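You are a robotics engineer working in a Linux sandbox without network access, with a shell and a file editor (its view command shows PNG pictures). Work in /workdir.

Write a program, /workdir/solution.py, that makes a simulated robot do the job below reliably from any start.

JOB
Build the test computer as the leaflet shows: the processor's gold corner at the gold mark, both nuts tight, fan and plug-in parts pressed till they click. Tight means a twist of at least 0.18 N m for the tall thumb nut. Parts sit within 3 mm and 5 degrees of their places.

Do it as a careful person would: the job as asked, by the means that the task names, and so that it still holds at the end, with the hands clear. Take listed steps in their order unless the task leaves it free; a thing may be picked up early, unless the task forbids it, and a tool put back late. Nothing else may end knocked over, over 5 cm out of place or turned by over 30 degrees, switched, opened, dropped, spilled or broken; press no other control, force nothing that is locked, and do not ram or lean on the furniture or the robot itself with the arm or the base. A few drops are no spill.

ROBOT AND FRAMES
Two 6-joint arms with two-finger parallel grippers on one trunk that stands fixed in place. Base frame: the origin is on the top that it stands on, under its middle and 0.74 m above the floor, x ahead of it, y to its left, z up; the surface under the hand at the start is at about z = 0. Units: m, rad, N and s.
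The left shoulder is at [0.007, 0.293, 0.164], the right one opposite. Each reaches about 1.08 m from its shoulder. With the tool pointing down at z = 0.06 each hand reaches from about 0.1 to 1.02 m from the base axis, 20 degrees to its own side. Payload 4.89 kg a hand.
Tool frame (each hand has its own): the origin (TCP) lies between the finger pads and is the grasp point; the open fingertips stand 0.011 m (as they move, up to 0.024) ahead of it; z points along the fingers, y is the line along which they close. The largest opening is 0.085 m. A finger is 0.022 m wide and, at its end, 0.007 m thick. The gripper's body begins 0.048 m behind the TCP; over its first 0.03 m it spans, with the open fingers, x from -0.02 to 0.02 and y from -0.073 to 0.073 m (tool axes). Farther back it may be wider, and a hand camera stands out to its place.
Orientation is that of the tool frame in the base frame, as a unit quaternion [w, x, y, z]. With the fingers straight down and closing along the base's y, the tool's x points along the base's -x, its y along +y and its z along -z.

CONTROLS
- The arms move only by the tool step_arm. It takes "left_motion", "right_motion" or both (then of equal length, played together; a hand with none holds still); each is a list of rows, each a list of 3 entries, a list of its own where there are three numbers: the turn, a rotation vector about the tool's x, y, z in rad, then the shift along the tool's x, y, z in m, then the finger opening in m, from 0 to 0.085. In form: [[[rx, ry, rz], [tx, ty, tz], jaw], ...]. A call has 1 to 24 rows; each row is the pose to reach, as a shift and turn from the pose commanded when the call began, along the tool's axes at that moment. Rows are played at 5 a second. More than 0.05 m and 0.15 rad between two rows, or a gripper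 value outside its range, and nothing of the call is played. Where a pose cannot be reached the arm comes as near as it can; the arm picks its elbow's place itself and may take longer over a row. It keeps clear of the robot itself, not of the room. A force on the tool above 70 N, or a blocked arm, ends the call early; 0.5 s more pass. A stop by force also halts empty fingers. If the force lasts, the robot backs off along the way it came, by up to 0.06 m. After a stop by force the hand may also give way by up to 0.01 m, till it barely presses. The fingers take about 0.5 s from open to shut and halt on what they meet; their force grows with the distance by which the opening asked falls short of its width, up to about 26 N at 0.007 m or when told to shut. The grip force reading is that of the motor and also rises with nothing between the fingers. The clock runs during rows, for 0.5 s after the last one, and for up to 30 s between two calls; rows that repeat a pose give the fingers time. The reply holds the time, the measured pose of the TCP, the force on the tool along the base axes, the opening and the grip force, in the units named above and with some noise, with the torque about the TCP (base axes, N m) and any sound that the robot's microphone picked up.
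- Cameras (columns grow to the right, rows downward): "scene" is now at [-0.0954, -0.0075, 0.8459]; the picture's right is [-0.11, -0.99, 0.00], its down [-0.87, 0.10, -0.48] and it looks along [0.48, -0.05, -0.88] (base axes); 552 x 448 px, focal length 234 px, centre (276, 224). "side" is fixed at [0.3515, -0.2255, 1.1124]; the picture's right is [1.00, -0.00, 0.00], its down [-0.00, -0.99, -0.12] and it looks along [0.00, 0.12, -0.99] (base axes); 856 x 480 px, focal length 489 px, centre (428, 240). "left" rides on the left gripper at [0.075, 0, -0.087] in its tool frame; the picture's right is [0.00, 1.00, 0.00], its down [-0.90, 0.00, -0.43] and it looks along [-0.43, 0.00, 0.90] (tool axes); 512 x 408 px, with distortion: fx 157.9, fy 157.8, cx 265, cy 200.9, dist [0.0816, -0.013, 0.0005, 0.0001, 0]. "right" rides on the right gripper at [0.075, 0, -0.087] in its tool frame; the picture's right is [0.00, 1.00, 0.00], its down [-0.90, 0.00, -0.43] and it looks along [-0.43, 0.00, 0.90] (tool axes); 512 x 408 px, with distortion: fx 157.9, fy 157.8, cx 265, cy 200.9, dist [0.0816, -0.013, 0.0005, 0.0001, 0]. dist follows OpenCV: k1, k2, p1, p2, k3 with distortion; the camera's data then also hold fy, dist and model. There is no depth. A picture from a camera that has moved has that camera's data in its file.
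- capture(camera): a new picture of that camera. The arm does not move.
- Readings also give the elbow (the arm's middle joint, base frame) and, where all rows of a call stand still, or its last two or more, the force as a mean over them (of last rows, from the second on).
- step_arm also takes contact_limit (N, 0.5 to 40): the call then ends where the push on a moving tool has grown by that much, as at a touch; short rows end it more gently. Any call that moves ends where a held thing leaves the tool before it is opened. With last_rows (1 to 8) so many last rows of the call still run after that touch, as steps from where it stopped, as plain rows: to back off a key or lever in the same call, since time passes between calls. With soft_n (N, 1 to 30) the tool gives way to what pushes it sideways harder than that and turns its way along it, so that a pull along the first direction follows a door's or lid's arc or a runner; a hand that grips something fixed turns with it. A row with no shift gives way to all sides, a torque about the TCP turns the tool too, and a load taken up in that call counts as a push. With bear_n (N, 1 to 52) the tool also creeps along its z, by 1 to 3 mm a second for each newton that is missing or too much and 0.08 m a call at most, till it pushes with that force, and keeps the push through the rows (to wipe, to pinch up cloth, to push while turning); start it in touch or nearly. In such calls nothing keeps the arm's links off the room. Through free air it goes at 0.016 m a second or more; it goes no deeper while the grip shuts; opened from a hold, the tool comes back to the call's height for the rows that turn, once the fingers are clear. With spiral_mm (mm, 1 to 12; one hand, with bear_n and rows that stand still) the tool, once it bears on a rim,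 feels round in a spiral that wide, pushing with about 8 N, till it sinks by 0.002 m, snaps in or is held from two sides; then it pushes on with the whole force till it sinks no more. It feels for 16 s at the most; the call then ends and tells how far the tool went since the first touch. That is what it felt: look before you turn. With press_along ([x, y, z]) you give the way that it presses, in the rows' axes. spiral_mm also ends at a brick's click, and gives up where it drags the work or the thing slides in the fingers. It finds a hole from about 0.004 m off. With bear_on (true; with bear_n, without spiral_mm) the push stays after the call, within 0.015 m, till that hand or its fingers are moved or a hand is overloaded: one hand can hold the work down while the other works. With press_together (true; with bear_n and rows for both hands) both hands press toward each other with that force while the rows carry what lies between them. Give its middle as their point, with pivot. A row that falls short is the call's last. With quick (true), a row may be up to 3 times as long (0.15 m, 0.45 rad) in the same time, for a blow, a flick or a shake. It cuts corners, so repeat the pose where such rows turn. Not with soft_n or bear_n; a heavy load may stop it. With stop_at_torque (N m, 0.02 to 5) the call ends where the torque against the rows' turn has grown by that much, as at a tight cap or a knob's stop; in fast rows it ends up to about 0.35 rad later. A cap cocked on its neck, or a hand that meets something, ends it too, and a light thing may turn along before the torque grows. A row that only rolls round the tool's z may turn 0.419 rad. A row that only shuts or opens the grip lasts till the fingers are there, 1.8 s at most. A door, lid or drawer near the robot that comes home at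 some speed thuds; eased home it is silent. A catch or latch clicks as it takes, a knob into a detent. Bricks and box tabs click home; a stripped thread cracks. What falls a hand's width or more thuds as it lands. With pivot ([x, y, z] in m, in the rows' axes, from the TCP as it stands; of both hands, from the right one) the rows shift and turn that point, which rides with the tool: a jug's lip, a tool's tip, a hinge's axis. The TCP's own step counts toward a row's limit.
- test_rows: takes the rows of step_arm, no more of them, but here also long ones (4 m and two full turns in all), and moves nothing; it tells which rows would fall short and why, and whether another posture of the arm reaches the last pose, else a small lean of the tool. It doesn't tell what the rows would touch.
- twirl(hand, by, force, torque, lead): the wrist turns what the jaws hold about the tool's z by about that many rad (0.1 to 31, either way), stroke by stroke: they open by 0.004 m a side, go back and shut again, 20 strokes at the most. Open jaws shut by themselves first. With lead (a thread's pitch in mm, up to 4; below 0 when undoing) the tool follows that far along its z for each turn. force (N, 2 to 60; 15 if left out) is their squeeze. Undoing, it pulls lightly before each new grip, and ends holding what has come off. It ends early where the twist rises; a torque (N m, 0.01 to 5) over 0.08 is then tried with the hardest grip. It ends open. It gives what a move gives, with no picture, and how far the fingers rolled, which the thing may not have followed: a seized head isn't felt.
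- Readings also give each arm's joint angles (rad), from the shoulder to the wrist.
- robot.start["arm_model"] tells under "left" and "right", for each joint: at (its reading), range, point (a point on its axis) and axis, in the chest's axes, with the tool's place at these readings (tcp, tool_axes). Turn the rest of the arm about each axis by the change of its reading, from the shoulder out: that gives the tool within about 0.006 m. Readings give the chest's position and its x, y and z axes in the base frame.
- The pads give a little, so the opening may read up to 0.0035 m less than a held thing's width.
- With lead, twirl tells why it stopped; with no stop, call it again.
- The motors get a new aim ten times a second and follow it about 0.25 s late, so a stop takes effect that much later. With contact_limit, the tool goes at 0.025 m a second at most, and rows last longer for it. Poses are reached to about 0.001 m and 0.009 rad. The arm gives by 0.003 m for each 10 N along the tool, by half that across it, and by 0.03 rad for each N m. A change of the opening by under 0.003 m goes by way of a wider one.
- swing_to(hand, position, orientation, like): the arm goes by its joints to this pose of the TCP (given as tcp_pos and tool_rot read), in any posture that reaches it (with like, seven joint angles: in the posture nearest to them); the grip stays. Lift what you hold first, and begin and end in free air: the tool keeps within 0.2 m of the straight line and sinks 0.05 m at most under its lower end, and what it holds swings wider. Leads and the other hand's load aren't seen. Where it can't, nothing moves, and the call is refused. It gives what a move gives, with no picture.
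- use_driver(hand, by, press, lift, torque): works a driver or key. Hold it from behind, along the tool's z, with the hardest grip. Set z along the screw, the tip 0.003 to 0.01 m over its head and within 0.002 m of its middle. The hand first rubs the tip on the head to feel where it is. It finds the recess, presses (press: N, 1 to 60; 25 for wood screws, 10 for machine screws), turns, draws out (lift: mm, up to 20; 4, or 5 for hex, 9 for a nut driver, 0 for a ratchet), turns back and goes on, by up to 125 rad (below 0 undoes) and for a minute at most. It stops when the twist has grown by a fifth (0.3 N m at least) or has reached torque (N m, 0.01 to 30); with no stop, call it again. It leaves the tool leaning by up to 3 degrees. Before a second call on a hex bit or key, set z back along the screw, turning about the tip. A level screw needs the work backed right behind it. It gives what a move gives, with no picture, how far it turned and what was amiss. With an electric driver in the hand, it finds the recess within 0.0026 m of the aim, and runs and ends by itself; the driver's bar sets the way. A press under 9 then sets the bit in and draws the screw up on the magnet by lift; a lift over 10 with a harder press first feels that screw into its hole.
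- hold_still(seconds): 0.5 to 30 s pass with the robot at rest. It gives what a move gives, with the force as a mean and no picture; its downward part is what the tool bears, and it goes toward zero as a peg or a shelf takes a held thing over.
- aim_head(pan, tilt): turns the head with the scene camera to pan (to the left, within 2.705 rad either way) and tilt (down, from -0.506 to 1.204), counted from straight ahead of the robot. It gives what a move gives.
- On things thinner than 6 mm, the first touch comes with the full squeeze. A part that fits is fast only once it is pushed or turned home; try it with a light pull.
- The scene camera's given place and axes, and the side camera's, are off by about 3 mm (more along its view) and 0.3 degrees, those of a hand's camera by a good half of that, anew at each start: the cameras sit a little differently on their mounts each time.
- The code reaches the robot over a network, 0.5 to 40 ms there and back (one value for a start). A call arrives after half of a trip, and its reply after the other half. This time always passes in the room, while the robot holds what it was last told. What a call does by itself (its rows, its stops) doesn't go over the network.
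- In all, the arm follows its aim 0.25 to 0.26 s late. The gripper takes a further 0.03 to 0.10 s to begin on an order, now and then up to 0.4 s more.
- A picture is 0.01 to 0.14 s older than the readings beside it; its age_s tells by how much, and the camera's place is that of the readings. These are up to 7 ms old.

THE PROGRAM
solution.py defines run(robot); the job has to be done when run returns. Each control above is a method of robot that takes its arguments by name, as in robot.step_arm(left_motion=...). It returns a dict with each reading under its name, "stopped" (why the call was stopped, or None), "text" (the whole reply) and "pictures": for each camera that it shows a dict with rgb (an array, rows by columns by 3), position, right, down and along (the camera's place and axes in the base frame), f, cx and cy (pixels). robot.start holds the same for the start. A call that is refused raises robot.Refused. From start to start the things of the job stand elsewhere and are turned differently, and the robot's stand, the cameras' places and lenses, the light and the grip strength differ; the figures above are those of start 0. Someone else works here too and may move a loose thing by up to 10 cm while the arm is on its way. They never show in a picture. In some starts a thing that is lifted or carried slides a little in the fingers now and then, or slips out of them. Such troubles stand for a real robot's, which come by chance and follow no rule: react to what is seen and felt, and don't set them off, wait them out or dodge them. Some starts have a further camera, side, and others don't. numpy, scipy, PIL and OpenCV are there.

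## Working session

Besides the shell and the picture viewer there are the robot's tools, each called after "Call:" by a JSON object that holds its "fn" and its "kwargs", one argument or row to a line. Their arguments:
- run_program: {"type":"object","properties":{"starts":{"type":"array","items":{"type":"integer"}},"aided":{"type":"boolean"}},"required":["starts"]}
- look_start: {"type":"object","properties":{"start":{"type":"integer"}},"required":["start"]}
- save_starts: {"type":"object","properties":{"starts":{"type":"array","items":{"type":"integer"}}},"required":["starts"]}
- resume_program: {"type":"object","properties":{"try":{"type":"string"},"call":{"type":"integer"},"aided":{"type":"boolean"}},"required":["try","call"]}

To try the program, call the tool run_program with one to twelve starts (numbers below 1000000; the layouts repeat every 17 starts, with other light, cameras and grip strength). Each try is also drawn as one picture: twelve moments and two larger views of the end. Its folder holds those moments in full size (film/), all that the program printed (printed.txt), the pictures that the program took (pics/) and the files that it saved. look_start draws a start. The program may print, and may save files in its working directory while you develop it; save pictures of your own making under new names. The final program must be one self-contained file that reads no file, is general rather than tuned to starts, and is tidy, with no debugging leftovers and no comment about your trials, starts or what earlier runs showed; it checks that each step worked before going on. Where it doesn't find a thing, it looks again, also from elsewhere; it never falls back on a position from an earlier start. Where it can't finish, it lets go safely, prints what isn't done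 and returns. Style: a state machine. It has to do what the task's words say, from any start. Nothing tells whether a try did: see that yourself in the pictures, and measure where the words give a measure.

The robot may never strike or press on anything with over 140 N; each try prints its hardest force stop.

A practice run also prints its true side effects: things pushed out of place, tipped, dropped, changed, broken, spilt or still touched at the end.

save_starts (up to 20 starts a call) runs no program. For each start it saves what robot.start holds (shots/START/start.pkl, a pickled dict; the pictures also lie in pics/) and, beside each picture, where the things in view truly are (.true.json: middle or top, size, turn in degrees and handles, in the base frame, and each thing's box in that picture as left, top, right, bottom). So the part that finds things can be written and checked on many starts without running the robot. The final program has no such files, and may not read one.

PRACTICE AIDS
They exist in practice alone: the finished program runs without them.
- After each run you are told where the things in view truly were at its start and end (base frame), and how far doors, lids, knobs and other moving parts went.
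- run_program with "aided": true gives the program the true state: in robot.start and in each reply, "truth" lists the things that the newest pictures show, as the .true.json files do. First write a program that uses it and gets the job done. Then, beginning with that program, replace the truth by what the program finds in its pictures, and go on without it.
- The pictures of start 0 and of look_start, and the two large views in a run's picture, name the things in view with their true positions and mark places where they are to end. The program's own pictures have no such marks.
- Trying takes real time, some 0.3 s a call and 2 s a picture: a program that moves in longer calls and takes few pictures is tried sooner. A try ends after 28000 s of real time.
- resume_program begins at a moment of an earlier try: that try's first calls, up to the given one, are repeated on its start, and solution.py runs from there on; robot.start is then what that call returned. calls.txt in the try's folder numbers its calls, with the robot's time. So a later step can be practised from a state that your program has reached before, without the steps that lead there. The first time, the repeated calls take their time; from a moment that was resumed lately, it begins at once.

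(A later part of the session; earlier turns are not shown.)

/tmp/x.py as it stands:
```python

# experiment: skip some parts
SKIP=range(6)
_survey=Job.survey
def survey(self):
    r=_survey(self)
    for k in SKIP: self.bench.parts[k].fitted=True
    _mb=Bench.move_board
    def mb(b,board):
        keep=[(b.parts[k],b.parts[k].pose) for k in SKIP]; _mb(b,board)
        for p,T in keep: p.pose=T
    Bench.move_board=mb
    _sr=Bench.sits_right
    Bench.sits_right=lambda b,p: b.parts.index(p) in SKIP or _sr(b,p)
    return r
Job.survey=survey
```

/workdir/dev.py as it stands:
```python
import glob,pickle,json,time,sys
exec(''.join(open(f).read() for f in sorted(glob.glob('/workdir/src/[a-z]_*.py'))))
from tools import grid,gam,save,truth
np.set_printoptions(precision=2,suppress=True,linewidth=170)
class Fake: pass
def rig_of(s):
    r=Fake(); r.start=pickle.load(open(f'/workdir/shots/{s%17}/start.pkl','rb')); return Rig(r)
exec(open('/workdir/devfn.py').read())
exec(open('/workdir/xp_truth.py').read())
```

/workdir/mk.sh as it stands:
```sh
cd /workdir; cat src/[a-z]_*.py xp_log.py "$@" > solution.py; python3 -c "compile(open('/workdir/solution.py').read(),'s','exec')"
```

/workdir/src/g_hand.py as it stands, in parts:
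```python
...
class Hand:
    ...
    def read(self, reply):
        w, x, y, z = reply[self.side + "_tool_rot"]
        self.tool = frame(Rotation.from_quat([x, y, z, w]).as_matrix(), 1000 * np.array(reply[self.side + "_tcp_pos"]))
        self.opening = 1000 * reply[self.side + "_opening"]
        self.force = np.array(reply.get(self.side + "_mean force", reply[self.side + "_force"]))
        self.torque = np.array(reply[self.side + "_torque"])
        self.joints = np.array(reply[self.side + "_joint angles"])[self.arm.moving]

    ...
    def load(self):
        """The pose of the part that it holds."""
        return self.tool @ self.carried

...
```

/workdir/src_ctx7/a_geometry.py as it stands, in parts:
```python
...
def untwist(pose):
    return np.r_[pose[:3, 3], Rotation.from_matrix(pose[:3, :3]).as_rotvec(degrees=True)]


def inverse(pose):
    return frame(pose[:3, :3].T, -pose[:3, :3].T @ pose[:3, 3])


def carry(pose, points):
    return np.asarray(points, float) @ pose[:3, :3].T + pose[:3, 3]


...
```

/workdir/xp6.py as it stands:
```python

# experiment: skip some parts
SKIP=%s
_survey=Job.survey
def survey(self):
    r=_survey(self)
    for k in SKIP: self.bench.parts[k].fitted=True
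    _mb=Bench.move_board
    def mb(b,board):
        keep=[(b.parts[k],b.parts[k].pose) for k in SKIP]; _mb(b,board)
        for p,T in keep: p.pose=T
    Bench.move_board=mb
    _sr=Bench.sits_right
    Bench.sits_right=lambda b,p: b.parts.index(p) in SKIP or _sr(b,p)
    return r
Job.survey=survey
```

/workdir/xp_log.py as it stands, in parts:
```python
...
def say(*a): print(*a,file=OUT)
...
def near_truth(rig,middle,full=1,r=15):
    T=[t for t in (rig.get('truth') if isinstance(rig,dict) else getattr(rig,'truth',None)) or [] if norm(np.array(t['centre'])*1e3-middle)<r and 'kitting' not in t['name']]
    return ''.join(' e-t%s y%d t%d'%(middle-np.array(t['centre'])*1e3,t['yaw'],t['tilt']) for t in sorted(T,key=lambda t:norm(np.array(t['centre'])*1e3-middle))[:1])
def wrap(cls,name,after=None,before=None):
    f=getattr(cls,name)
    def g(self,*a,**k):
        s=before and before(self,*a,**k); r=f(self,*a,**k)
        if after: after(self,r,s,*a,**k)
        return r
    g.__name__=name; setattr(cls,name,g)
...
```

```bash
cd /workdir; cat src/e_parts.py src/h_plan.py
```

```text
# ----------------------------------------------------------------------------
# The parts, and the ways to hold them
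# ----------------------------------------------------------------------------

def flat_holds(xs, ys, zs, across="xy"):
    """Places to pinch a box; the jaws close along each hold's y."""
    whole = block(xs, ys, zs)
    ways = {"x": turn(Z, 90), "y": SAME, "z": turn(X, 90)}
    return total(Boxes(whole.poses @ ways[axis], abs(whole.halves @ ways[axis][:3, :3])) for axis in across)


def round_holds(radius, zs):
    return total(block((-1, 1), (-radius, radius), zs).at(turn(Z, angle)) for angle in range(0, 180, 15))


class Grip:
    """The tool's pose in the part's frame; the width, middle and depth of what it pinches; a cost for weak or lopsided holds."""

    def __init__(self, pose, width, core, bite=0.0, cost=0.0, taken=False):
        self.pose, self.width, self.core, self.bite, self.cost = pose, width, core, bite, cost
        self.taken = taken  # a hand has this grip already, so less room will do


def grips_on(pose, half, middle):
    section = np.array([(x, 0, z) for x in spread(-half[0], half[0], 1) for z in spread(-half[2], half[2], 1)])
    width = round(2 * half[1], 1)
    for square, slant in itertools.product((0, 90, 180, 270), (0, -20, 20, 45)):
        facing = pose @ turn(Y, square + slant)
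        points = carry(turn(Y, -square - slant), section)
        side = points[:, 0].max()
        offsets = list(np.linspace(10 - side, side - 10, 1 + 2 * min(3, int((side - 10) / 5)))) if side > 15 else [0]
        for offset in offsets + ([-side - 5, side + 5] if 4 < side < 15 else []):
            strip = points[abs(points[:, 0] - offset) < 11]
            entry = strip[:, 2].min() - 0.5
            for depth in (2.5, 4, 6, 8.5, 12, 17, 24):
                touched = strip[strip[:, 2] < entry + depth]
                breadth, _, bite = np.ptp(touched, axis=0) + 1
                if depth < bite + 4.5:
                    lever = carry(inverse(facing), middle) - touched.mean(0)
                    cost = (0.12 * abs(slant) + 0.12 * abs(lever[0]) + 0.04 * abs(lever[2]) + 20 / depth + 4 / bite
                            + 15 / np.hypot(breadth, bite) + 0.15 * (depth - bite))
                    tool = facing @ shift(offset, 0, entry + depth - tip_depth(width))
                    yield from (Grip(tool @ turn(Z, flip), width, pose[:3, 3], bite, cost) for flip in (0, 180))


def corner_grips(width, depth, cost):
    """Slanted grips on a square plate with only the corners of the fingers, which reach down to the given depth."""
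    tool = shift(0, 0, depth) @ DOWN @ turn(Y, 45) @ shift(11, 0, -tip_depth(width))
    return [Grip(turn(Z, yaw) @ tool, width, np.array([0, 0, depth + 2.3]), cost=cost) for yaw in (0, 90, 180, 270)]


LAID, CLICKED, SCREWED = range(3)


class Design:
    """A kind of part.

    holds: where it may be pinched; turns: under how many turns about its upright it is the same;
    rests: how it may lie, the likeliest first; fastening: what keeps it in its seat;
    lead: how far above its seat it may first touch; entered: below which height it is past the rim;
    leeway: how far its top may be beside its place; rolls: whether it is round about its upright;
    guises: turns about its middle that change only its print; special: further grips.
    """

    def __init__(self, shape, holds, turns, rests, fastening, lead, entered, leeway=3.5, rolls=False, guises=(), special=()):
        self.shape, self.holds, self.rests, self.fastening = shape, holds, rests, fastening
        self.lead, self.entered, self.leeway, self.rolls, self.special = lead, entered, leeway, rolls, list(special)
        self.turns = [turn(Z, 360 * k / turns) for k in range(turns)]
        self.middle, self.size = shape.middle, shape.size
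        self.guises = [shift(*self.middle) @ guise @ shift(*-self.middle) for guise in guises]
        self.foot = np.array([(i, j, 0) for i, j in CORNERS]) * 0.35 * self.size
        self.top = (self.middle + self.size / 2) * Z
        self.crown = self.top + self.foot * (not rolls)
        self.thin = np.eye(3)[np.argmin(self.size[:2])] * (min(self.size[:2]) < self.size[2] / 2)  # the way in which it may lean

    def grips(self):
        every = [grip for pose, half in zip(self.holds.poses, self.holds.halves) for grip in grips_on(pose, half, self.middle)]
        for grip in every:
            if self.fastening == CLICKED and grip.pose[2, 2] < -0.55:
                grip.cost += 0.2 * max(0, norm(carry(grip.pose, tip_depth(grip.width) * Z)[:2]) - 8)
        return sorted(every + self.special, key=lambda grip: grip.cost)

    def from_above(self, width, bite):
        """Upright grips on the middle of its top, turned four ways."""
        tool = shift(*self.top) @ DOWN @ shift(0, 0, bite - tip_depth(width))
        return [Grip(tool @ turn(Z, yaw), width, self.top - Z) for yaw in (0, 90, 180, 270)]


UPRIGHT, UPTURNED = SAME, turn(Y, 180)
ON_EDGE_OR_FLAT = [UPRIGHT, turn(X, 90), turn(X, -90)]
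MEMORY_HOLDS = flat_holds(around(0, 126), around(0, 5.8), (7, 33.2), "y") + flat_holds(around(0, 126), around(0, 4), (-0.4, 33.2), "z")
CARD_HOLDS = flat_holds((-8, 4), (-18, 6), (32, 52), "x") + total(flat_holds(around(0, 1.6), ys, (8, 53), "z") for ys in ((25, 40), (-40, -25)))
PROCESSOR_HOLDS = flat_holds(around(0, 37.8), around(0, 37.8), (0, 1.6)) + flat_holds(around(0, 30.8), around(0, 30.8), (1.6, 4.8))
NUT_HEAD = 25.4

PROCESSOR = Design(processor_shape(), PROCESSOR_HOLDS, 1, [UPRIGHT, UPTURNED], LAID, 9, 1.8,
                   guises=[turn(Z, 90), turn(Z, 180), turn(Z, 270)], special=corner_grips(37.8, -2, 1) + corner_grips(30.8, 2.1, 5))
COPPER_BLOCK = Design(copper_shape(), flat_holds(around(0, 37.4), around(0, 37.4), (5.5, 8)), 4, [UPRIGHT], LAID, 4, 0.9)
COOLER = Design(cooler_shape(), flat_holds(around(0, 50), around(0, 50), (0, 30)), 2,
                [UPRIGHT, turn(Y, 90), turn(Y, -90), UPTURNED], LAID, 18, 1.8)
NUT = Design(nut_shape(), round_holds(NUT_HEAD / 2, (28, 38)), 12, [UPRIGHT, turn(X, 77), UPTURNED], SCREWED, 11, 7.5, rolls=True)
FAN = Design(fan_shape(), flat_holds(around(0, 50), around(0, 50), (0, 15)), 4, [UPRIGHT, UPTURNED], CLICKED, 7, 5.2)
RED_MEMORY, BLUE_MEMORY = (Design(memory_shape(colour), MEMORY_HOLDS, 1, ON_EDGE_OR_FLAT, CLICKED, 10, 11, 2.8, guises=[turn(Z, 180)])
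                           for colour in (RED, BLUE))
CARD = Design(card_shape(), CARD_HOLDS, 1, [turn(X, 9) @ turn(Y, -90), turn(Y, 90)], CLICKED, 9, 6.6, 3.8)
BUZZER = Design(buzzer_shape(), round_holds(8.3, (8, 22.4)), 2, [turn(Y, 90), UPTURNED], CLICKED, 8, 6.5, rolls=True)
BATTERY = Design(battery_shape(), flat_holds(around(0, 18), around(0, 85), (0, 21), "xz"), 2, [UPRIGHT, turn(Y, 90), turn(Y, -90)],
                 LAID, 9, 1.8, guises=[turn(Y, 90), turn(Y, -90), turn(Y, 180)])
DISK = Design(disk_shape(), flat_holds(around(0, 70), around(0, 12), (0, 100), "yx"), 1, ON_EDGE_OR_FLAT, CLICKED, 26, 15, 5.5,
              guises=[turn(X, 180)])


class Part:
    """One part: its seat on the mainboard, its holder if it comes in one, and where it is now (None: not known)."""

    def __init__(self, name, design, seat, holder=None):
        self.name, self.design, self.seat = name, design, shift(*seat)
        self.holder = holder and shift(*holder)
        self.pose = None
        self.fast = False  # it has clicked, or has been screwed tight
        self.fitted = False
        self.thumbings = 0
        self.decoys = []  # places where something only looked like it

    @property
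    def boxes(self):
        return self.design.shape.boxes.at(self.pose)

    @property
    def middle(self):
        return carry(self.pose, self.design.middle)

    @property
    def top(self):
        return self.boxes.bounds()[1][:, 2].max()


def parts_list():
    """The parts in the leaflet's order."""
    memory = zip((RED_MEMORY, BLUE_MEMORY) * 2, MEMORY_ROWS, (-230, -190, -270, -310))
    return [Part("processor", PROCESSOR, (35, 28, 26), (-65, 190, 18)),
            Part("copper block", COPPER_BLOCK, (35, 28, 31), (-65, 260, 18)),
            Part("cooler", COOLER, (35, 28, 39)),
            *(Part(f"nut {k + 1}", NUT, (x, y, 44)) for k, (x, y) in enumerate(STUDS)),
            Part("fan", FAN, (35, 28, 69)),
            *(Part(f"memory module {k + 1}", design, (2, row, 22), (-15, y, 9)) for k, (design, row, y) in enumerate(memory)),
            Part("network card", CARD, (-30, 45, 22)),
            Part("buzzer", BUZZER, (-61, -33, 21)),
            Part("battery", BATTERY, (-71, 35, 20)),
            Part("disk drive", DISK, (26.7, 115.8, 20), (120, 325, 8))]


# ----------------------------------------------------------------------------
# What stands where, and the ways round it
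# ----------------------------------------------------------------------------

MAINBOARD, KIT, LEAFLET, PINS = mainboard_shape(), kit_shape(), leaflet_shape(), pins_shape()
LOOSE_LAYER = block((-200, 900), (-900, 900), (0, 50))


class Trouble(Exception):
    """A step has not worked."""


class Bench:
    """What is known about the things on the bench."""

    def __init__(self):
        self.kit = self.board = self.leaflet = None
        self.parts = parts_list()

    def fixed(self):
        boxes = MAST
        if self.kit is not None:
            boxes += (BENCH + KIT.boxes).at(self.kit) + MAINBOARD.boxes.at(self.board)
        if self.leaflet is not None:
            boxes += (LEAFLET.boxes.at(LEAN) + block((70, 195), around(0, 420), (0, 120))).at(self.leaflet)
        return boxes

    def ground(self):
        """What nothing can sink into."""
        return (BENCH[:1] + KIT.boxes[:1]).at(self.kit) + MAINBOARD.boxes[:1].at(self.board)

    def things(self, *without):
        """All that is known to stand about."""
        return self.fixed() + total(part.boxes for part in self.parts if part.pose is not None and part not in without)

    def move_board(self, board):
        for part in self.parts:
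            if part.fitted:
                part.pose = board @ inverse(self.board) @ part.pose
        self.board = board

    def stowed(self, part, pose):
        """Whether a part at this pose is in its holder."""
        return part.holder is not None and max(apart(pose, self.kit @ part.holder)) < 6

    def seats(self, part):
        return [self.board @ part.seat @ spin for spin in part.design.turns]

    def seat_near(self, part, pose):
        return min(self.seats(part), key=lambda seat: apart(seat, pose)[1])

    def astray(self, part):
        """How far the top of a part is beside its place, and how far above or below it."""
        way = carry(part.pose, part.design.crown) - carry(self.seat_near(part, part.pose), part.design.crown)
        return norm(way[:, :2]).max(), abs(way[:, 2]).max()

    def sits_right(self, part):
        """Whether a part is at its place. One that can be pressed is first held to a finer measure than is needed."""
        beside, above = self.astray(part)
        spare = max(0, 1.2 - 0.6 * part.thumbings) if part.design.fastening == CLICKED else 0
        return beside < part.design.leeway - spare and above < 2.8 - spare


def clearance(hand, joints, gripper, obstacles):
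    """How near the arm, with the gripper's boxes, comes to the obstacles or to its own foot."""
    links = hand.arm.links(joints)
    gripper = gripper.at(hand.arm.forward(joints))
    return min((links[2:] + gripper).gap(obstacles), (links[7:] + gripper).gap(links[:3]) - 10)


def explore(first, last, passable):
    """Stops on a way between two postures, found by chance steps from both ends; or None."""
    trees = [[first]], [[last]]
    for attempt in range(700):
        mine, theirs = trees[attempt % 2], trees[1 - attempt % 2]
        path = mine[int(len(mine) * np.sqrt(CHANCE.random()))]
        step = path[-1] + CHANCE.normal(size=6) * CHANCE.uniform(0.05, 0.4) * (1, 0.7, 1, 1.3, 1, 1)
        if passable(path[-1], step):
            mine.append(path + [step])
            nearest = min(theirs, key=lambda other: norm(other[-1] - step))
            if passable(step, nearest[-1]):
                stops, short = (mine[-1] + nearest[::-1])[::-1 if attempt % 2 else 1], [first]
                while len(stops) > 1:
                    stops = stops[next((k for k in range(len(stops) - 1, 1, -1) if passable(stops[0], stops[k])), 1):]
                    short.append(stops[0])
                return short
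    return None


def route(hand, goal, things, opening=None, inventive=True):
    """Rows that take the hand to a pose without touching anything, if possible up, across and down; or None."""
    arm = hand.arm
    first, last = arm.solve(hand.aim, hand.joints), arm.solve(goal)
    if last is None:
        return None
    first = hand.joints if first is None else first
    gripper = hand.gripper() + (Boxes() if opening is None else hand.gripper(opening))
    near = things + hand.other.body()
    ends = [(obstacles, [clearance(hand, joints, gripper, obstacles) for joints in (first, last)]) for obstacles in (near, LOOSE_LAYER)]

    def free(joints):
        """The hand may be close to things only near the ends of its way."""
        away = norm(arm.forward(joints)[:3, 3] - [hand.aim[:3, 3], goal[:3, 3]])
        return all(clearance(hand, joints, gripper, obstacles) > min(13, *(np.array(rooms) - 2 + slope * np.maximum(away - slack, 0)))
                   for (obstacles, rooms), slack, slope in zip(ends, (45, 15), (0.15, 0.4)))

    def passable(start, end):
        return arm.allows(end) and all(map(free, arm.swing(start, end, 18)[::-1]))

    for height in (0, 110, 150, 200, 260, 330):
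        top, over = (raised(pose, max(0, height - pose[2, 3])) for pose in (hand.aim, goal))
        rise, sink = arm.line(first, top), arm.line(last, over)
        if rise and sink and passable(rise[-1], sink[-1]) and all(map(free, rise + sink)):
            across = arm.swing(rise[-1], sink[-1])
            path = rise[1:] + rise[1:][-1:] + across + sink[:0:-1] + [last] * (len(sink) > 1)
            return [arm.forward(joints) for joints in path[:-1]] + [goal]
    stops = explore(first, last, passable) if inventive else None
    return stops and [arm.forward(joints) for start, end in zip(stops, stops[1:]) for joints in arm.swing(start, end, 30) + [end]][:-1] + [goal]


def overhead(point, yaw, forward=0.0, sideways=0.0):
    """The tool pointing down, with its camera above the given point, or that far behind or beside it."""
    return shift(*point) @ turn(Z, yaw) @ shift(75 - forward, sideways, 0) @ DOWN


def viewpoints(hand, bench, part):
    """Two nearby poses from which the hand's camera sees a part well, from its two long sides."""
    point, top = part.middle, part.top
    things, gripper = bench.things() + hand.other.home_body, hand.gripper(WIDE)
    screens = things[things.distances(np.array([point]))[0] > 12]
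    best, best_cost = None, np.inf
    for yaw, lift, forward, offset in itertools.product(range(0, 360, 30), (45, 70, 100), (25, -15), (0, -45, 45)):
        cost = 0.5 * lift + 0.3 * abs(offset) + 0.15 * abs(forward - 25)
        poses = [overhead((*point[:2], top + lift), yaw, forward, offset + side) for side in (-60, 60)]
        cost += 0.06 * apart(poses[0], hand.aim)[1] + 0.25 * abs(poses[0][:3, 1] @ part.pose[:3, :3]) @ part.design.size
        if cost > best_cost or any(screens.crossed(np.array([point]), (pose @ hand.mount)[:3, 3]).any() for pose in poses):
            continue
        if all(gripper.at(pose).gap(things) > 14 for pose in poses):
            joints = [hand.arm.solve(pose) for pose in poses]
            if all(one is not None and clearance(hand, one, gripper, things) > 14 for one in joints):
                if abs(joints[0][5] - joints[1][5]) < 1.5:
                    best, best_cost = poses, cost
    return best and sorted(best, key=lambda pose: apart(pose, hand.aim)[0])


def watchpoints(hand, bench, moves, dips, distances):
    """Poses from which a hand with shut fingers sees the other one's load from the side; the best first.

    moves: where the other hand is going to be meanwhile.
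    """
    holder, things = hand.other, bench.things()
    point, size = holder.load[:3, 3], holder.part.design.size
    near = things + total(holder.gripper().at(pose) + holder.arm.links(holder.joints).at(shift(*(pose - holder.tool)[:3, 3]))
                          for pose in [holder.tool] + moves)
    screens = things + (knuckles(holder.opening) + PALM + CAMERA_BODY).at(holder.tool)
    own = unit(point - (holder.tool @ holder.mount)[:3, 3])
    options = []
    for bearing, dip, distance in itertools.product(range(0, 360, 15), dips, distances):
        camera = shift(*point) @ turn(Z, bearing) @ turn(Y, 90 + dip) @ shift(0, 0, -distance)
        sight = camera[:3, 2]
        if not screens.crossed(np.array([point]), camera[:3, 3]).any():
            broadside = abs(sight @ holder.load[:3, :3]) @ unit(1 / size)
            cost = distance / 30 + dip / 40 + 4 * abs(sight @ own) - 2 * broadside + 1.5 * hand.sign * sight[1]
            for roll, askance in itertools.product(range(0, 360, 45), (15, 32)):
                pose = camera @ turn(Z, roll) @ turn(X, -askance) @ inverse(MOUNT)
                options.append((cost + askance / 40 + 0.008 * apart(pose, hand.aim)[1], pose))
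    for _, pose in sorted(options, key=lambda option: option[0]):
        gripper = hand_boxes(0).at(pose)
        on_own_side = hand.sign * (carry(pose, -200 * Z) - carry(holder.tool, -200 * Z))[1] > 60
        if on_own_side and gripper.gap(LOOSE_LAYER) > 6 and gripper.gap(near) > 14:
            joints = hand.arm.solve(pose)
            if joints is not None and clearance(hand, joints, hand_boxes(0), near) > 14:
                yield pose


class Reach:
    """A grip that a hand can take, or leave, on a part at a pose."""

    def __init__(self, hand, grip, pose, opening, cost):
        self.hand, self.grip, self.opening, self.cost = hand, grip, opening, cost
        self.pose, self.tool = pose, pose @ grip.pose


def swept(opening, width):
    """The room that the gripper needs to come in, shut and go."""
    return hand_boxes(opening) + hand_boxes(opening).at(shift(0, 0, -22)) + hand_boxes(width)[:6]


def fits_part(design, grip, opening):
    body = design.shape.boxes.at(inverse(grip.pose))
    rest = body[design.shape.boxes.distances(np.array([grip.core]))[0] > 0]
    return swept(opening, round(grip.width + 1.5, 1)).gap(rest) > 0.2 and hand_boxes(grip.width)[6:].gap(body) > 1.5


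def opening_for(design, grip, pose, things):
    """The cost and the size of the best opening that there is room for round a grip; or None."""
    tool = pose @ grip.pose
    near, options = things.near(tool[:3, 3], 220), []
    for spare in (16, 10, 6, 3.5):
        opening = min(WIDE, grip.width + spare)
        room = swept(opening, grip.width).at(tool).gap(near, far=5.0)
        if room > -1.8 if grip.taken else room > 0.3 and fits_part(design, grip, opening):
            options.append((4 / (max(room, 0) + 0.7) + 12 / (opening - grip.width) - 10 * min(room, 0), opening))
    return min(options, default=None)


def reach_for(hand, design, grip, pose, things, known):
    """The Reach for a grip; None if it can't be had."""
    tool = pose @ grip.pose
    slant = np.degrees(np.arccos(np.clip(-tool[2, 2], -1, 1)))
    if slant > 56 + 8 * grip.taken:
        return None
    key = (id(grip), id(pose))
    if key not in known:
        known[key] = opening_for(design, grip, pose, things)
    if known[key] is None:
        return None
    cost, opening = known[key]
    joints = hand.arm.solve(tool)
    if joints is None or hand.arm.solve(raised(tool, 50), joints) is None or hand.arm.solve(tool @ shift(0, 0, -45)) is None:
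        return None
    links = hand.arm.links(joints)
    front = links[7:] + hand_boxes(opening).at(tool)
    if min(links[2:].gap(things), front.gap(links[:3]) - 10, (links + front).gap(hand.other.home_body) - 15) < 10 - 5 * grip.taken:
        return None
    cost += 0.05 * slant + 0.004 * abs(tool[1, 3] - 250 * hand.sign) + 0.1 * abs(joints[5])
    return Reach(hand, grip, pose, opening, cost)


def reaches(hands, design, grips, poses, things, wanted):
    """The cheapest ways to hold a part at one of the poses."""
    found, known = [], {}
    for grip in grips:
        if len(found) >= wanted and grip.cost > sorted(way.grip.cost + way.cost for way in found)[wanted - 1] - 1.5:
            break
        ways = (reach_for(hand, design, grip, pose, things, known) for hand in hands for pose in poses)
        found += [way for way in ways if way]
    return sorted(found, key=lambda way: way.grip.cost + way.cost)


def plan_direct(hands, bench, part, pose, grips):
    """The best pair of a Reach at the part and a Reach at its seat with one and the same grip, or None."""
    things, seats, known = bench.things(part), bench.seats(part), {}
    best, best_cost = None, np.inf
    for grip in grips:
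        if grip.cost + 3 > best_cost:
            break
        if (seats[0] @ grip.pose)[2, 2] > -0.55:
            continue
        for hand in hands:
            pick = reach_for(hand, part.design, grip, pose, things, known)
            for seat in seats if pick and grip.cost + pick.cost + 1.5 < best_cost else []:
                put = reach_for(hand, part.design, grip, seat, things, known)
                if put and grip.cost + pick.cost + put.cost < best_cost:
                    best, best_cost = (pick, put), grip.cost + pick.cost + put.cost
    return best, best_cost


def clear_spots(hand, bench):
    """Poses in which a hand can leave its load to rest with nothing else near; the handiest first."""
    design, things = hand.part.design, bench.things()
    floor, places = Floor(things), carry(bench.kit, grid_of((20, 200 * hand.sign), 240, 330))[::7]
    offsets = spread(-1, 1, 0.15) * max(design.size) / 2
    for margin, (rest, yaw) in itertools.product((1 + 70 / max(design.size), 1 + 25 / max(design.size)), resting_ways(hand)):
        heights = np.array([floor.under(places[:, 0] + x, places[:, 1] + y) for x in margin * offsets for y in margin * offsets])
        level = (np.ptp(heights, axis=0) < 1) & (heights[0] < 10)
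        nearest = sorted(places[level] + heights[0, level, None] * Z, key=lambda place: norm(place - (420, 200 * hand.sign, 0)))
        pose = turn(Z, yaw) @ rest
        low = design.shape.boxes.at(pose).bounds()[0][:, 2].min()
        for place in nearest[:60:12]:
            spot = shift(*place - carry(pose, design.middle) * (1, 1, 0) - low * Z) @ pose
            tool = spot @ inverse(hand.carried)
            joints = hand.arm.solve(tool)
            if joints is not None and hand.gripper().at(tool).gap(things) > -2:
                if clearance(hand, joints, hand.gripper().at(shift(0, 0, -20)), things + hand.other.home_body) > 8:
                    yield spot
                    break


def resting_ways(hand):
    """The ways that the load may rest, with the tool at least partly above it, each turned several ways."""
    design = hand.part.design
    spins = [turn(Z, angle) for angle in range(0, 360, 15)] if design.rolls else design.turns
    rests = [min((rest @ spin for spin in spins), key=lambda rest: (rest @ inverse(hand.carried))[2, 2]) for rest in design.rests + [UPRIGHT]]
    return itertools.product([rest for rest in rests if (rest @ inverse(hand.carried))[2, 2] < -0.5], (0, 90, 180, 270, 45, 135, 225, 315))


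def hands_clear(design, giver, taker, opening):
    """How much room the two grippers leave each other when both are on a part."""
    held = swept(min(WIDE, giver.width + 8), giver.width).at(giver.pose)
    return held.gap(swept(opening, taker.width).at(taker.pose), far=6.0)


def meeting(bench, giver, give, taker, take):
    """A pose in free air at which both hands can hold the part."""
    things = bench.things() + LOOSE_LAYER
    one, two = give.pose[:3, 2], take.pose[:3, 2]
    across = unit(one - two)
    down = unit(one + two) if norm(one + two) > 0.3 else give.pose[:3, 0]
    local = axes_from(-down, -giver.sign * across)
    centre = (give.pose[:3, 3] + take.pose[:3, 3]) / 2
    usual = itertools.product((330, 400), (170, 240), (0, -25, 25, 180), (0, -25, 25), [0])
    face_to_face = itertools.product((400,), (310,), (0, 90, 180, 270), (-40, 40), (0, -15, 15))
    best, best_cost = None, np.inf
    for x, z, pitch, yaw, roll in usual if one @ two > -0.8 else face_to_face:
        pose = shift(x, 0, z) @ turn(Z, yaw) @ turn(X, roll) @ turn(Y, pitch) @ inverse(frame(local, centre))
        joints = [hand.arm.solve(pose @ grip.pose) for hand, grip in ((giver, give), (taker, take))]
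        if joints[0] is None or joints[1] is None:
            continue
        cost = sum(abs(own[4] - np.pi / 2) + 0.3 * abs(own[3] - 2.1) for own in joints) + 0.002 * z
        if cost < best_cost:
            back = [hand.arm.solve(pose @ grip.pose @ shift(0, 0, -70), own) for hand, grip, own in zip((giver, taker), (give, take), joints)]
            cases = [(hand, own, hand.other.arm.links(joints[1 - k])) for k, hand in enumerate((giver, taker)) for own in (joints[k], back[k])]
            if all(own is not None and clearance(hand, own, hand_boxes(WIDE), things + other) > 15 for hand, own, other in cases):
                best, best_cost = pose, cost
    return best


def plan_handover(picks, bench, part):
    """A Reach at the part, a Reach at its seat for the other hand, and a pose to pass it on; or None."""
    design, things = part.design, bench.things(part)
    upright = [grip for grip in design.grips if grip.pose[2, 2] < -0.99]
    hands = {pick.hand.other for pick in picks}
    puts = reaches(hands, design, upright, bench.seats(part), things, 150)
    pairs = sorted(((pick.grip.cost + pick.cost + put.grip.cost + put.cost, pick, put) for pick in picks for put in puts
                    if put.hand is not pick.hand and pick.grip.pose[:3, 2] @ put.grip.pose[:3, 2] < 0.4), key=lambda pair: pair[0])
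    usable, rooms = [], {}
    for cost, pick, put in pairs:
        if usable and cost > min(usable, key=lambda pair: pair[0])[0] + 1:
            break
        key = (id(pick.grip), id(put.grip))
        if key not in rooms:
            rooms[key] = hands_clear(design, pick.grip, put.grip, min(WIDE, put.grip.width + 10))
        if rooms[key] > 1.5:
            usable.append((cost + 8 / rooms[key], pick, put))
    for cost, pick, put in sorted(usable, key=lambda pair: pair[0])[:12]:
        pose = meeting(bench, pick.hand, pick.grip, put.hand, put.grip)
        if pose is not None:
            return (pick, put, pose), cost
    return None, np.inf
```

```bash
cd /workdir; cat xp_log.py; cat fake.py; cat lg.sh; cat lg2.py
```

```text
# ======== development logging (not part of the program) ========
import pickle,time,traceback,os
cv2.setNumThreads(1)
np.set_printoptions(precision=1,suppress=True,linewidth=200)
LOG=[]; TAG=['start']; OUT=open('detail.txt','w',buffering=1); T0=time.time()
def say(*a): print(*a,file=OUT)
STD=('time_s','_tcp_pos','_tool_rot','_force','_torque','_opening','_joint','_elbow','joints allow','hardest press','stops so far','chest ','head pan','mean force')
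_call=Rig.call
def call(self,control,**a):
    r=_call(self,control,**a); self.last=r
    h=self.left if ('left_motion' in a or a.get('hand')=='left') else self.right
    extra=[l.replace('the force on the tool changed by as much as was asked; the commanded pose is now the measured one','TOUCH')[:260] for l in r['text'].split('\n') if l and not any(k in l.split(':')[0] for k in STD)]
    self.n=getattr(self,'n',0)+1; j=getattr(self,'job',None); off=''
    if j and h.part and j.put and TAG[0].split()[0] in('insert','push_home','straighten','release'): off=str(difference(h.load,j.seat()))+str(near_truth(r,carry(h.load,h.part.design.middle),0))
    if extra or TAG[0].split()[0] in('insert','push_home','screw','release','thumb','hand_over','straighten') or max(abs(h.force))>4:
        say('     #%d'%self.n,h.side[0],'t%.0f'%r['time_s'],off or h.tool[:3,3],'F',h.force,{k:v for k,v in a.items() if k in('bear_n','spiral_mm','soft_n')} or '','o%.1f'%h.opening,extra or '')
    return r
Rig.call=call
_View=View.__init__
def _vinit(self,picture,hand,tool,arms):
    _View(self,picture,hand,tool,arms); rig=hand.rig; rig.n=getattr(rig,'n',0)+1
    b=rig.job.bench
    LOG.append(dict(tag=TAG[0],n=rig.n,side=hand.side,picture={k:v for k,v in picture.items() if k!='truth'},tool=tool,hands={h.side:dict(tool=h.tool,opening=h.opening,joints=h.joints,mount=h.mount,part=h.part and h.part.name,carried=h.carried) for h in rig.hands},
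      truth=getattr(rig,'truth',None),bench=dict(kit=b.kit,board=b.board,leaflet=b.leaflet,poses=[p.pose for p in b.parts],fitted=[p.fitted for p in b.parts])))
View.__init__=_vinit
class Spy:
    def __init__(self,robot): self.r=robot
    def __getattr__(self,k): return getattr(self.r,k)
    def capture(self,**a):
        r=self.r.capture(**a); self.rig.truth=r.get('truth'); return r
def near_truth(rig,middle,full=1,r=15):
    T=[t for t in (rig.get('truth') if isinstance(rig,dict) else getattr(rig,'truth',None)) or [] if norm(np.array(t['centre'])*1e3-middle)<r and 'kitting' not in t['name']]
    return ''.join(' e-t%s y%d t%d'%(middle-np.array(t['centre'])*1e3,t['yaw'],t['tilt']) for t in sorted(T,key=lambda t:norm(np.array(t['centre'])*1e3-middle))[:1])
def wrap(cls,name,after=None,before=None):
    f=getattr(cls,name)
    def g(self,*a,**k):
        s=before and before(self,*a,**k); r=f(self,*a,**k)
        if after: after(self,r,s,*a,**k)
        return r
    g.__name__=name; setattr(cls,name,g)
def desc(w):
    if w is None: return '-'
    g=w.grip; return '%s w%.0f o%.0f c%.1f+%.1f tip%s z%s y%s'%(w.hand.side[0],g.width,w.opening,g.cost,w.cost,carry(g.pose,[0,0,tip_depth(g.width)]).round(0),g.pose[:3,2].round(1),g.pose[:3,1].round(1))
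def enter(name):
    def before(self):
        TAG[0]=name+' '+(self.part.name if self.part else ''); say(TAG[0],'#%d t%.0f real%.0f'%(getattr(self.rig,'n',0),getattr(self.rig,'last',{'time_s':0})['time_s'],time.time()-T0))
    return before
for n_,f_ in list(vars(Job).items()):
    if callable(f_) and n_ not in('__init__','run','begin_afresh','check_hold','press','seat','height','look_with_both','ease','listen') and f_.__code__.co_argcount==1: wrap(Job,n_,before=enter(n_))
wrap(Job,'judge',lambda s,r,_: s.bench.astray(s.part)[0]<15 and say('    astray %.1f %.1f'%s.bench.astray(s.part)))
wrap(Job,'plan',lambda s,r,_: say('   ',desc(s.pick),'->',desc(s.put),'' if s.meeting is None else 'PASS'))
wrap(Cell,'calibrate',lambda s,r,_,*a: say('    cal %.2f'%r,untwist(s.bench.board).round(2).tolist(),[untwist(inverse(MOUNT)@h.mount).round(2).tolist() for h in s.hands]))
wrap(Cell,'take_stock',lambda s,r,_,*a,**k: [say('    stock',p.name,None if p.pose is None else p.middle) for p in s.bench.parts if not p.fitted and (p.holder is None or k['thorough'])])
wrap(Cell,'measure',lambda s,r,_,p,T,V: say('    measure',p.name,'%.2f'%r[0],difference(r[1],T),['%.2f'%likeness(p.design.shape,r[1][None],[v])[0] for v in V],'tilt %.0f'%np.degrees(np.arccos(np.clip(r[1][2,2],-1,1))),near_truth(s.rig,carry(r[1],p.design.middle))))
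def _load(s,r,old,h,V):
    say('    load',r,difference(h.carried,old),['%.2f'%likeness(h.part.design.shape,(V[0].tool@h.carried)[None],[v])[0] for v in V],near_truth(s.rig,carry(V[0].tool@h.carried,h.part.design.middle)))
wrap(Cell,'measure_load',_load,lambda s,h,V:h.carried)
wrap(Cell,'measure_board',lambda s,r,old,V: say('    board',difference(s.bench.board,old).round(2)[[0,1,5]].tolist(),difference(s.bench.board,s.bench.kit).round(2)[[0,1,5]].tolist()),lambda s,V:s.bench.board)
_print=print
def print(*a,**k):
    if 'file' not in k: _print('!!',*a,file=OUT)
    _print(*a,**k)
def run(robot):
    spy=Spy(robot); job=Job(spy); spy.rig=job.rig; job.rig.job=job
    try: job.run()
    finally:
        pickle.dump(dict(log=LOG,start={k:v for k,v in robot.start.items() if k!='pictures'},mounts={h.side:h.mount for h in job.cell.hands},board=job.bench.board),open('log.pkl','wb'))
"""kinematic dry run of the state machine, perception replaced by the truth"""
import os,sys
os.makedirs('/tmp/f%d'%os.getpid(),exist_ok=True)
sys.path.insert(0,'/workdir'); exec(open('/workdir/dev.py').read())
TR=pickle.load(open('/workdir/truths.pkl','rb')); CLOSE=pickle.load(open('/workdir/close.pkl','rb'))
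class Robot:
    class Refused(Exception): pass
    def __init__(s,n):
        s.start=pickle.load(open(f'/workdir/shots/{n%17}/start.pkl','rb')); s.r={k:v for k,v in s.start.items() if k!='pictures'}; s.g=Rig(s); s.r['text']=''
        s.b=Bench(); from_truth(s.b,TR[n%17])
        for p in s.b.parts:
            if (n,p.name) in CLOSE: p.pose=CLOSE[n,p.name]
    def step_arm(s,**a):
        j=JOB[0]; s.r['heard']=None; s.r['stopped']=None
        for h in s.g.hands:
            rows=a.get(h.side+'_motion'); H=getattr(j.rig,h.side)
            if not rows: continue
            assert len(rows)<=24; A=h.aim; prev=A; s.r[h.side+'_force']=[0,0,0]
            for r,t,jaw in rows:
                P=A@twist(np.r_[np.array(t)*1e3,np.degrees(r)]); d,an=apart(P,prev); assert d<=50 and (an<=8.59 or d<.01 and an<24),(d,an); prev=P
                q=h.arm.solve(P,h.joints)
                if q is None: print('IK?',TAG[0])
                else: h.joints=q
            if H.part and TAG[0].split()[0] in('insert','push_home'):
                z=(P@H.carried)[2,3]-j.seat()[2,3]
                z-=5.5*(H.part.design is NUT)
                if z<0:
                    P=raised(P,-z); s.r[h.side+'_force']=[0,0,8]; s.r['heard']='snap'; s.r['stopped']='touch' if 'contact_limit' in a else None
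            if H.part and TAG[0].startswith('set_down') and 'contact_limit' in a: P=raised(P,max(0,Floor(j.bench.things()).sunk(H.part.design.shape,(P@H.carried)[None])[0])); s.r['stopped']='touch'
            w=(H.grip if H.part else j.pick.grip if TAG[0].startswith('grasp') else Grip(0,25.4,0) if TAG[0].startswith('screw') else j.put.grip).width if jaw==0 and (H.part or TAG[0].startswith('screw') or TAG[0].startswith(('grasp','hand_over')) and H is (j.hand if TAG[0].startswith('grasp') else j.hand.other)) else 0
            h.aim=P; x,y,z,w_=Rotation.from_matrix(P[:3,:3]).as_quat(); s.r[h.side+'_tcp_pos']=P[:3,3]/1e3; s.r[h.side+'_tool_rot']=[w_,x,y,z]; s.r[h.side+'_opening']=jaw or w/1e3
            s.r[h.side+'_joint angles']=np.insert(h.joints,2,0); s.r['time_s']+=.5+.2*len(rows)
        return dict(s.r)
    def twirl(s,**a): return dict(s.r,stopped='the twist at the wrist rose to the torque asked for')
    def capture(s,camera):
        h=getattr(s.g,camera); P=h.aim@MOUNT; p=dict(s.start['pictures'][camera]); p['position']=P[:3,3]/1e3; p['right'],p['down'],p['along']=P[:3,:3].T
        return dict(pictures={camera:p})
JOB=[None]
os.chdir('/tmp/f%d'%os.getpid()); exec(open('/workdir/xp_log.py').read())
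def legibility(*a): return 0
def goldness(*a): return 0
def likeness(shape,poses,*a,**k): return np.ones(len(poses))
def fit(shape,pose,*a,**k): return pose,.8
def climb(shape,crowds,*a,**k): return [(1,crowds[0][0])]
def adjust(s,l,slack,*a): return np.zeros(len(slack)),.8
def search(design,*a): return [(1,p.pose) for p in R.b.parts if p.design is design]
def best_of(shape,*a): return 1,(R.b.kit if shape is MAINBOARD else R.b.leaflet@LEAN)
wrap(Job,'__init__',lambda s,*a: JOB.__setitem__(0,s))
if os.environ.get('X'): exec(open('/workdir/'+os.environ['X']).read())
for n in map(int,sys.argv[1:]):
    OUT=open(f'/tmp/fake{n}.txt','w',buffering=1); R=Robot(n); t=time.time(); LOG.clear(); run(R); print(n,'sim %.0f'%R.r['time_s'],'pics',len(LOG),'cpu %.0f'%(time.time()-t))
# lg.sh run from to
python3 - "$@" <<'P'
import sys,re,os
run,a,b=(sys.argv[1:]+[''])[:3]; W=int(os.environ.get('W',200)); on=False; out=[]; st=''
for l in open(f'/workdir/runs/{run}/detail.txt'):
    l=l.rstrip()
    if re.search(a,l): on=True
    if on and b and re.search(b,l): break
    if not on: continue
    if not l.startswith((' ','!')): st=l.split()[0]
    if l.startswith('    settled'):
        n=int(l.split()[-1]); 
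        if st in('insert','hand_over'):
            del out[len(out)-n:len(out)-1]
        continue
    if re.match('    stock|next_part|plan |approach|grasp|carry_over|release|aim|    board|push_home',l): continue
    if st=='screw' and l.startswith('     #') and '[' not in l.split(' o')[-1]: continue
    if st=='release' and l.startswith('     #') and 'heard' not in l: continue
    if l.startswith('    measure') and not os.environ.get('M') and st!='check': continue
    l=re.sub(r'stopped in row \d+ \(\w+ hand\): the force on the tool changed by as much as was asked.*','TOUCH',l)
    l=re.sub(r'stopped in row \d+ \(\w+ hand\):','S:',l); l=re.sub(r"the \w+ tool went since the first touch: \[.*?\]',",'',l); l=re.sub(r' real\d+','',l)
    l=re.sub(r"\['hardest press.*?stops so far: .'\]|'hardest press.*?stops so far: .',? ?",'',l)
    l=re.sub(r' +',' ',l).replace('[ ','[').replace(' ]',']').replace("'",'').replace('-0. ','0 ').replace('. ',' ').replace('.]',']').replace('bear_n: ','b').replace(', spiral_mm: ',' sp')
    l=re.sub(r' t\d{2,} ',' ',l).replace('it sank and bears again, or is held from both sides','SANK')
    out.append(l[:W])
print('\n'.join(out))
P
import sys,re
# one line per insertion: first touch, then heights under each press, with true y offset
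run,pat=sys.argv[1:3]; st='';cur=None
def flush():
    global cur
    if cur:
        import numpy as np
        e=np.mean([r[2] for r in cur if r[2] is not None] or [[0,0,0]],0); last=cur[-1]
        print('   ins est(%.1f %.1f) e-t(%.1f %.1f %.1f) t%s:'%(*[r for r in cur if r[4]][0][1][:2],*e,last[3]) if any(r[4] for r in cur) else '   ins?',' '.join('%s:%.1f%s'%(r[4],r[1][2],r[5]) for r in cur if r[4]),'F',last[6])
    cur=None
for l in open(f'/workdir/runs/{run}/detail.txt'):
    if not l.startswith((' ','!')):
        st=l
        if not l.startswith('push_home'): flush()
        if re.search(pat,l) and l.split()[0] in('straighten','thumb','set_down','hand_over','find','review'): print(re.sub(r' t\d+ real.*','',l.rstrip()))
        continue
    if not re.search(pat,st): continue
    k=st.split()[0]; s=re.sub(r' +',' ',l.rstrip())
    if k in('insert','push_home') and l.startswith('     #') and 'F [' in l:
        v=re.findall(r'\[([-\d. e+]+)\]',l); f=lambda s:[float(x) for x in s.split()]
        t=re.search(r' y-?\d+ t(\d+)',l); b=re.search(r"bear_n': (\d+)(, 'spiral)?",l)
        cur=cur or []; cur.append((0,f(v[0]),f(v[1]) if 'e-t' in l else None,t and t[1],'T' if 'force on the tool changed' in l or 'TOUCH' in l else b and 'b'+b[1]+('s' if b[2] else ''),'*' if 'snap' in l else '',re.search(r'F (\[.*?\])',s)[1]))
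    elif l.startswith('!') or k=='plan' or k=='aim' and 'load' in l or 'astray' in l or 'heard' in l: print(s.replace('[ ','[').replace('. ',' ').replace("'",'')[:150])
flush()
```

```bash
cd /workdir; export OMP_NUM_THREADS=1 OPENBLAS_NUM_THREADS=1; (timeout 550 python3 fake.py 0 2 6 > /tmp/fa.out 2>&1 &  timeout 550 python3 fake.py 10 13 15 > /tmp/fb.out 2>&1; wait); tail -20 /tmp/fa.out /tmp/fb.out
```

```text
tail: option used in invalid context -- 2
```

```bash
cd /workdir; tail -n 20 /tmp/fa.out; tail -n 20 /tmp/fb.out; for n in 0 2 6 10 13 15; do echo == $n; grep -E '^!!|PASS|set_down|regrip' /tmp/fake$n.txt | cut -c1-200| head -n 14; done
```

```text
The test computer is built.
0 sim 670 pics 133 cpu 48
The test computer is built.
2 sim 756 pics 136 cpu 78
The test computer is built.
6 sim 695 pics 135 cpu 49
The test computer is built.
10 sim 667 pics 133 cpu 65
The test computer is built.
13 sim 663 pics 133 cpu 42
The test computer is built.
15 sim 651 pics 133 cpu 38
== 0
    r w45 o61 c11.2+2.9 tip[-5. 33. 30.] z[-1.  0. -0.] y[ 0.  0. -1.] -> l w12 o28 c3.4+2.7 tip[-2. -6. 35.] z[ 0.  0. -1.] y[1. 0. 0.] PASS
    l w17 o33 c8.3+3.0 tip[ 5. -1.  4.] z[ 1.  -0.3 -0. ] y[ 0.3  1.  -0. ] -> r w17 o33 c6.6+2.1 tip[-0. -0. 16.] z[ 0.  0. -1.] y[-1.   0.3  0. ] PASS
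!! The test computer is built.
!! 0 sim 670 pics 133 cpu 48
== 2
    r w45 o61 c10.7+3.0 tip[-5. 31. 30.] z[-0.9 -0.3  0. ] y[0. 0. 1.] -> l w12 o28 c3.4+2.7 tip[-2. -6. 35.] z[ 0.  0. -1.] y[1. 0. 0.] PASS
set_down buzzer #412 t585 real106
    r w17 o33 c8.3+2.3 tip[ 5. -1.  4.] z[ 1.  -0.3 -0. ] y[ 0.3  1.  -0. ] -> l w17 o33 c6.6+2.9 tip[ 0. -0. 16.] z[-0.  0. -1.] y[1.  0.3 0. ] PASS
!! The test computer is built.
!! 2 sim 756 pics 136 cpu 78
== 6
    r w45 o61 c10.7+2.7 tip[-5. 31. 30.] z[-0.9 -0.3  0. ] y[0. 0. 1.] -> l w12 o28 c3.4+2.7 tip[-2. -6. 35.] z[ 0.  0. -1.] y[1. 0. 0.] PASS
    l w17 o33 c6.3+1.8 tip[ 0.  0. 14.] z[0. 0. 1.] y[0.9 0.5 0. ] -> r w17 o33 c6.6+2.1 tip[-0. -0. 16.] z[ 0.  0. -1.] y[-1.   0.3  0. ] PASS
    r w21 o37 c8.5+3.9 tip[-5.  5. 10.] z[ 0.7 -0.7  0. ] y[-0. -0. -1.] -> l w18 o34 c7.5+3.2 tip[ -0. -21.  15.] z[ 0.  0. -1.] y[1. 0. 0.] PASS
!! The test computer is built.
!! 6 sim 695 pics 135 cpu 49
== 10
    r w45 o61 c10.7+4.0 tip[-5. 31. 30.] z[-0.9 -0.3  0. ] y[-0.  0. -1.] -> l w12 o28 c3.4+2.3 tip[-2. -6. 35.] z[ 0.  0. -1.] y[1. 0. 0.] PASS
    l w17 o33 c8.3+2.2 tip[5. 0. 4.] z[1. 0. 0.] y[0. 1. 0.] -> r w17 o33 c6.6+2.4 tip[-0. -0. 16.] z[ 0.  0. -1.] y[-1.   0.3  0. ] PASS
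!! The test computer is built.
!! 10 sim 667 pics 133 cpu 65
== 13
    r w45 o61 c11.4+2.8 tip[-3. 32. 30.] z[-0.9 -0.3  0. ] y[-0.  0. -1.] -> l w12 o28 c3.4+2.7 tip[-2. -6. 35.] z[ 0.  0. -1.] y[1. 0. 0.] PASS
    l w17 o23 c9.6+4.1 tip[3. 0. 4.] z[1. 0. 0.] y[0. 1. 0.] -> r w17 o33 c6.6+2.1 tip[-0. -0. 16.] z[ 0.  0. -1.] y[ 1.  -0.3  0. ] PASS
!! The test computer is built.
!! 13 sim 663 pics 133 cpu 42
== 15
    r w45 o55 c10.7+3.6 tip[-5. 31. 30.] z[-0.9 -0.3  0. ] y[0. 0. 1.] -> l w12 o28 c3.4+2.3 tip[-2. -6. 35.] z[ 0.  0. -1.] y[1. 0. 0.] PASS
    l w17 o33 c8.3+2.6 tip[5. 0. 4.] z[1. 0. 0.] y[-0. -1.  0.] -> r w17 o33 c6.6+2.4 tip[-0. -0. 16.] z[ 0.  0. -1.] y[-1.   0.3  0. ] PASS
!! The test computer is built.
!! 15 sim 651 pics 133 cpu 38
```

```bash
cd /workdir; python3 - <<'E'
s=open('xp_log.py').read()
s=s.replace("_print=print\n","wrap(Cell,'measure_pins',lambda s,r,old,h: say('    pins',r,untwist(inverse(old)@h.carried)[5].round(0),'est yaw %.0f'%np.degrees(np.arctan2(h.load[1,0],h.load[0,0])),near_truth(s.rig,carry(h.load,h.part.design.middle))),lambda s,h:h.carried)\n_print=print\n")
open('xp_log.py','w').write(s)
E
sed 's/%s/range(6)/' xp6.py > /tmp/x.py; sh mk.sh /tmp/x.py
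```

```text
(no output)
```

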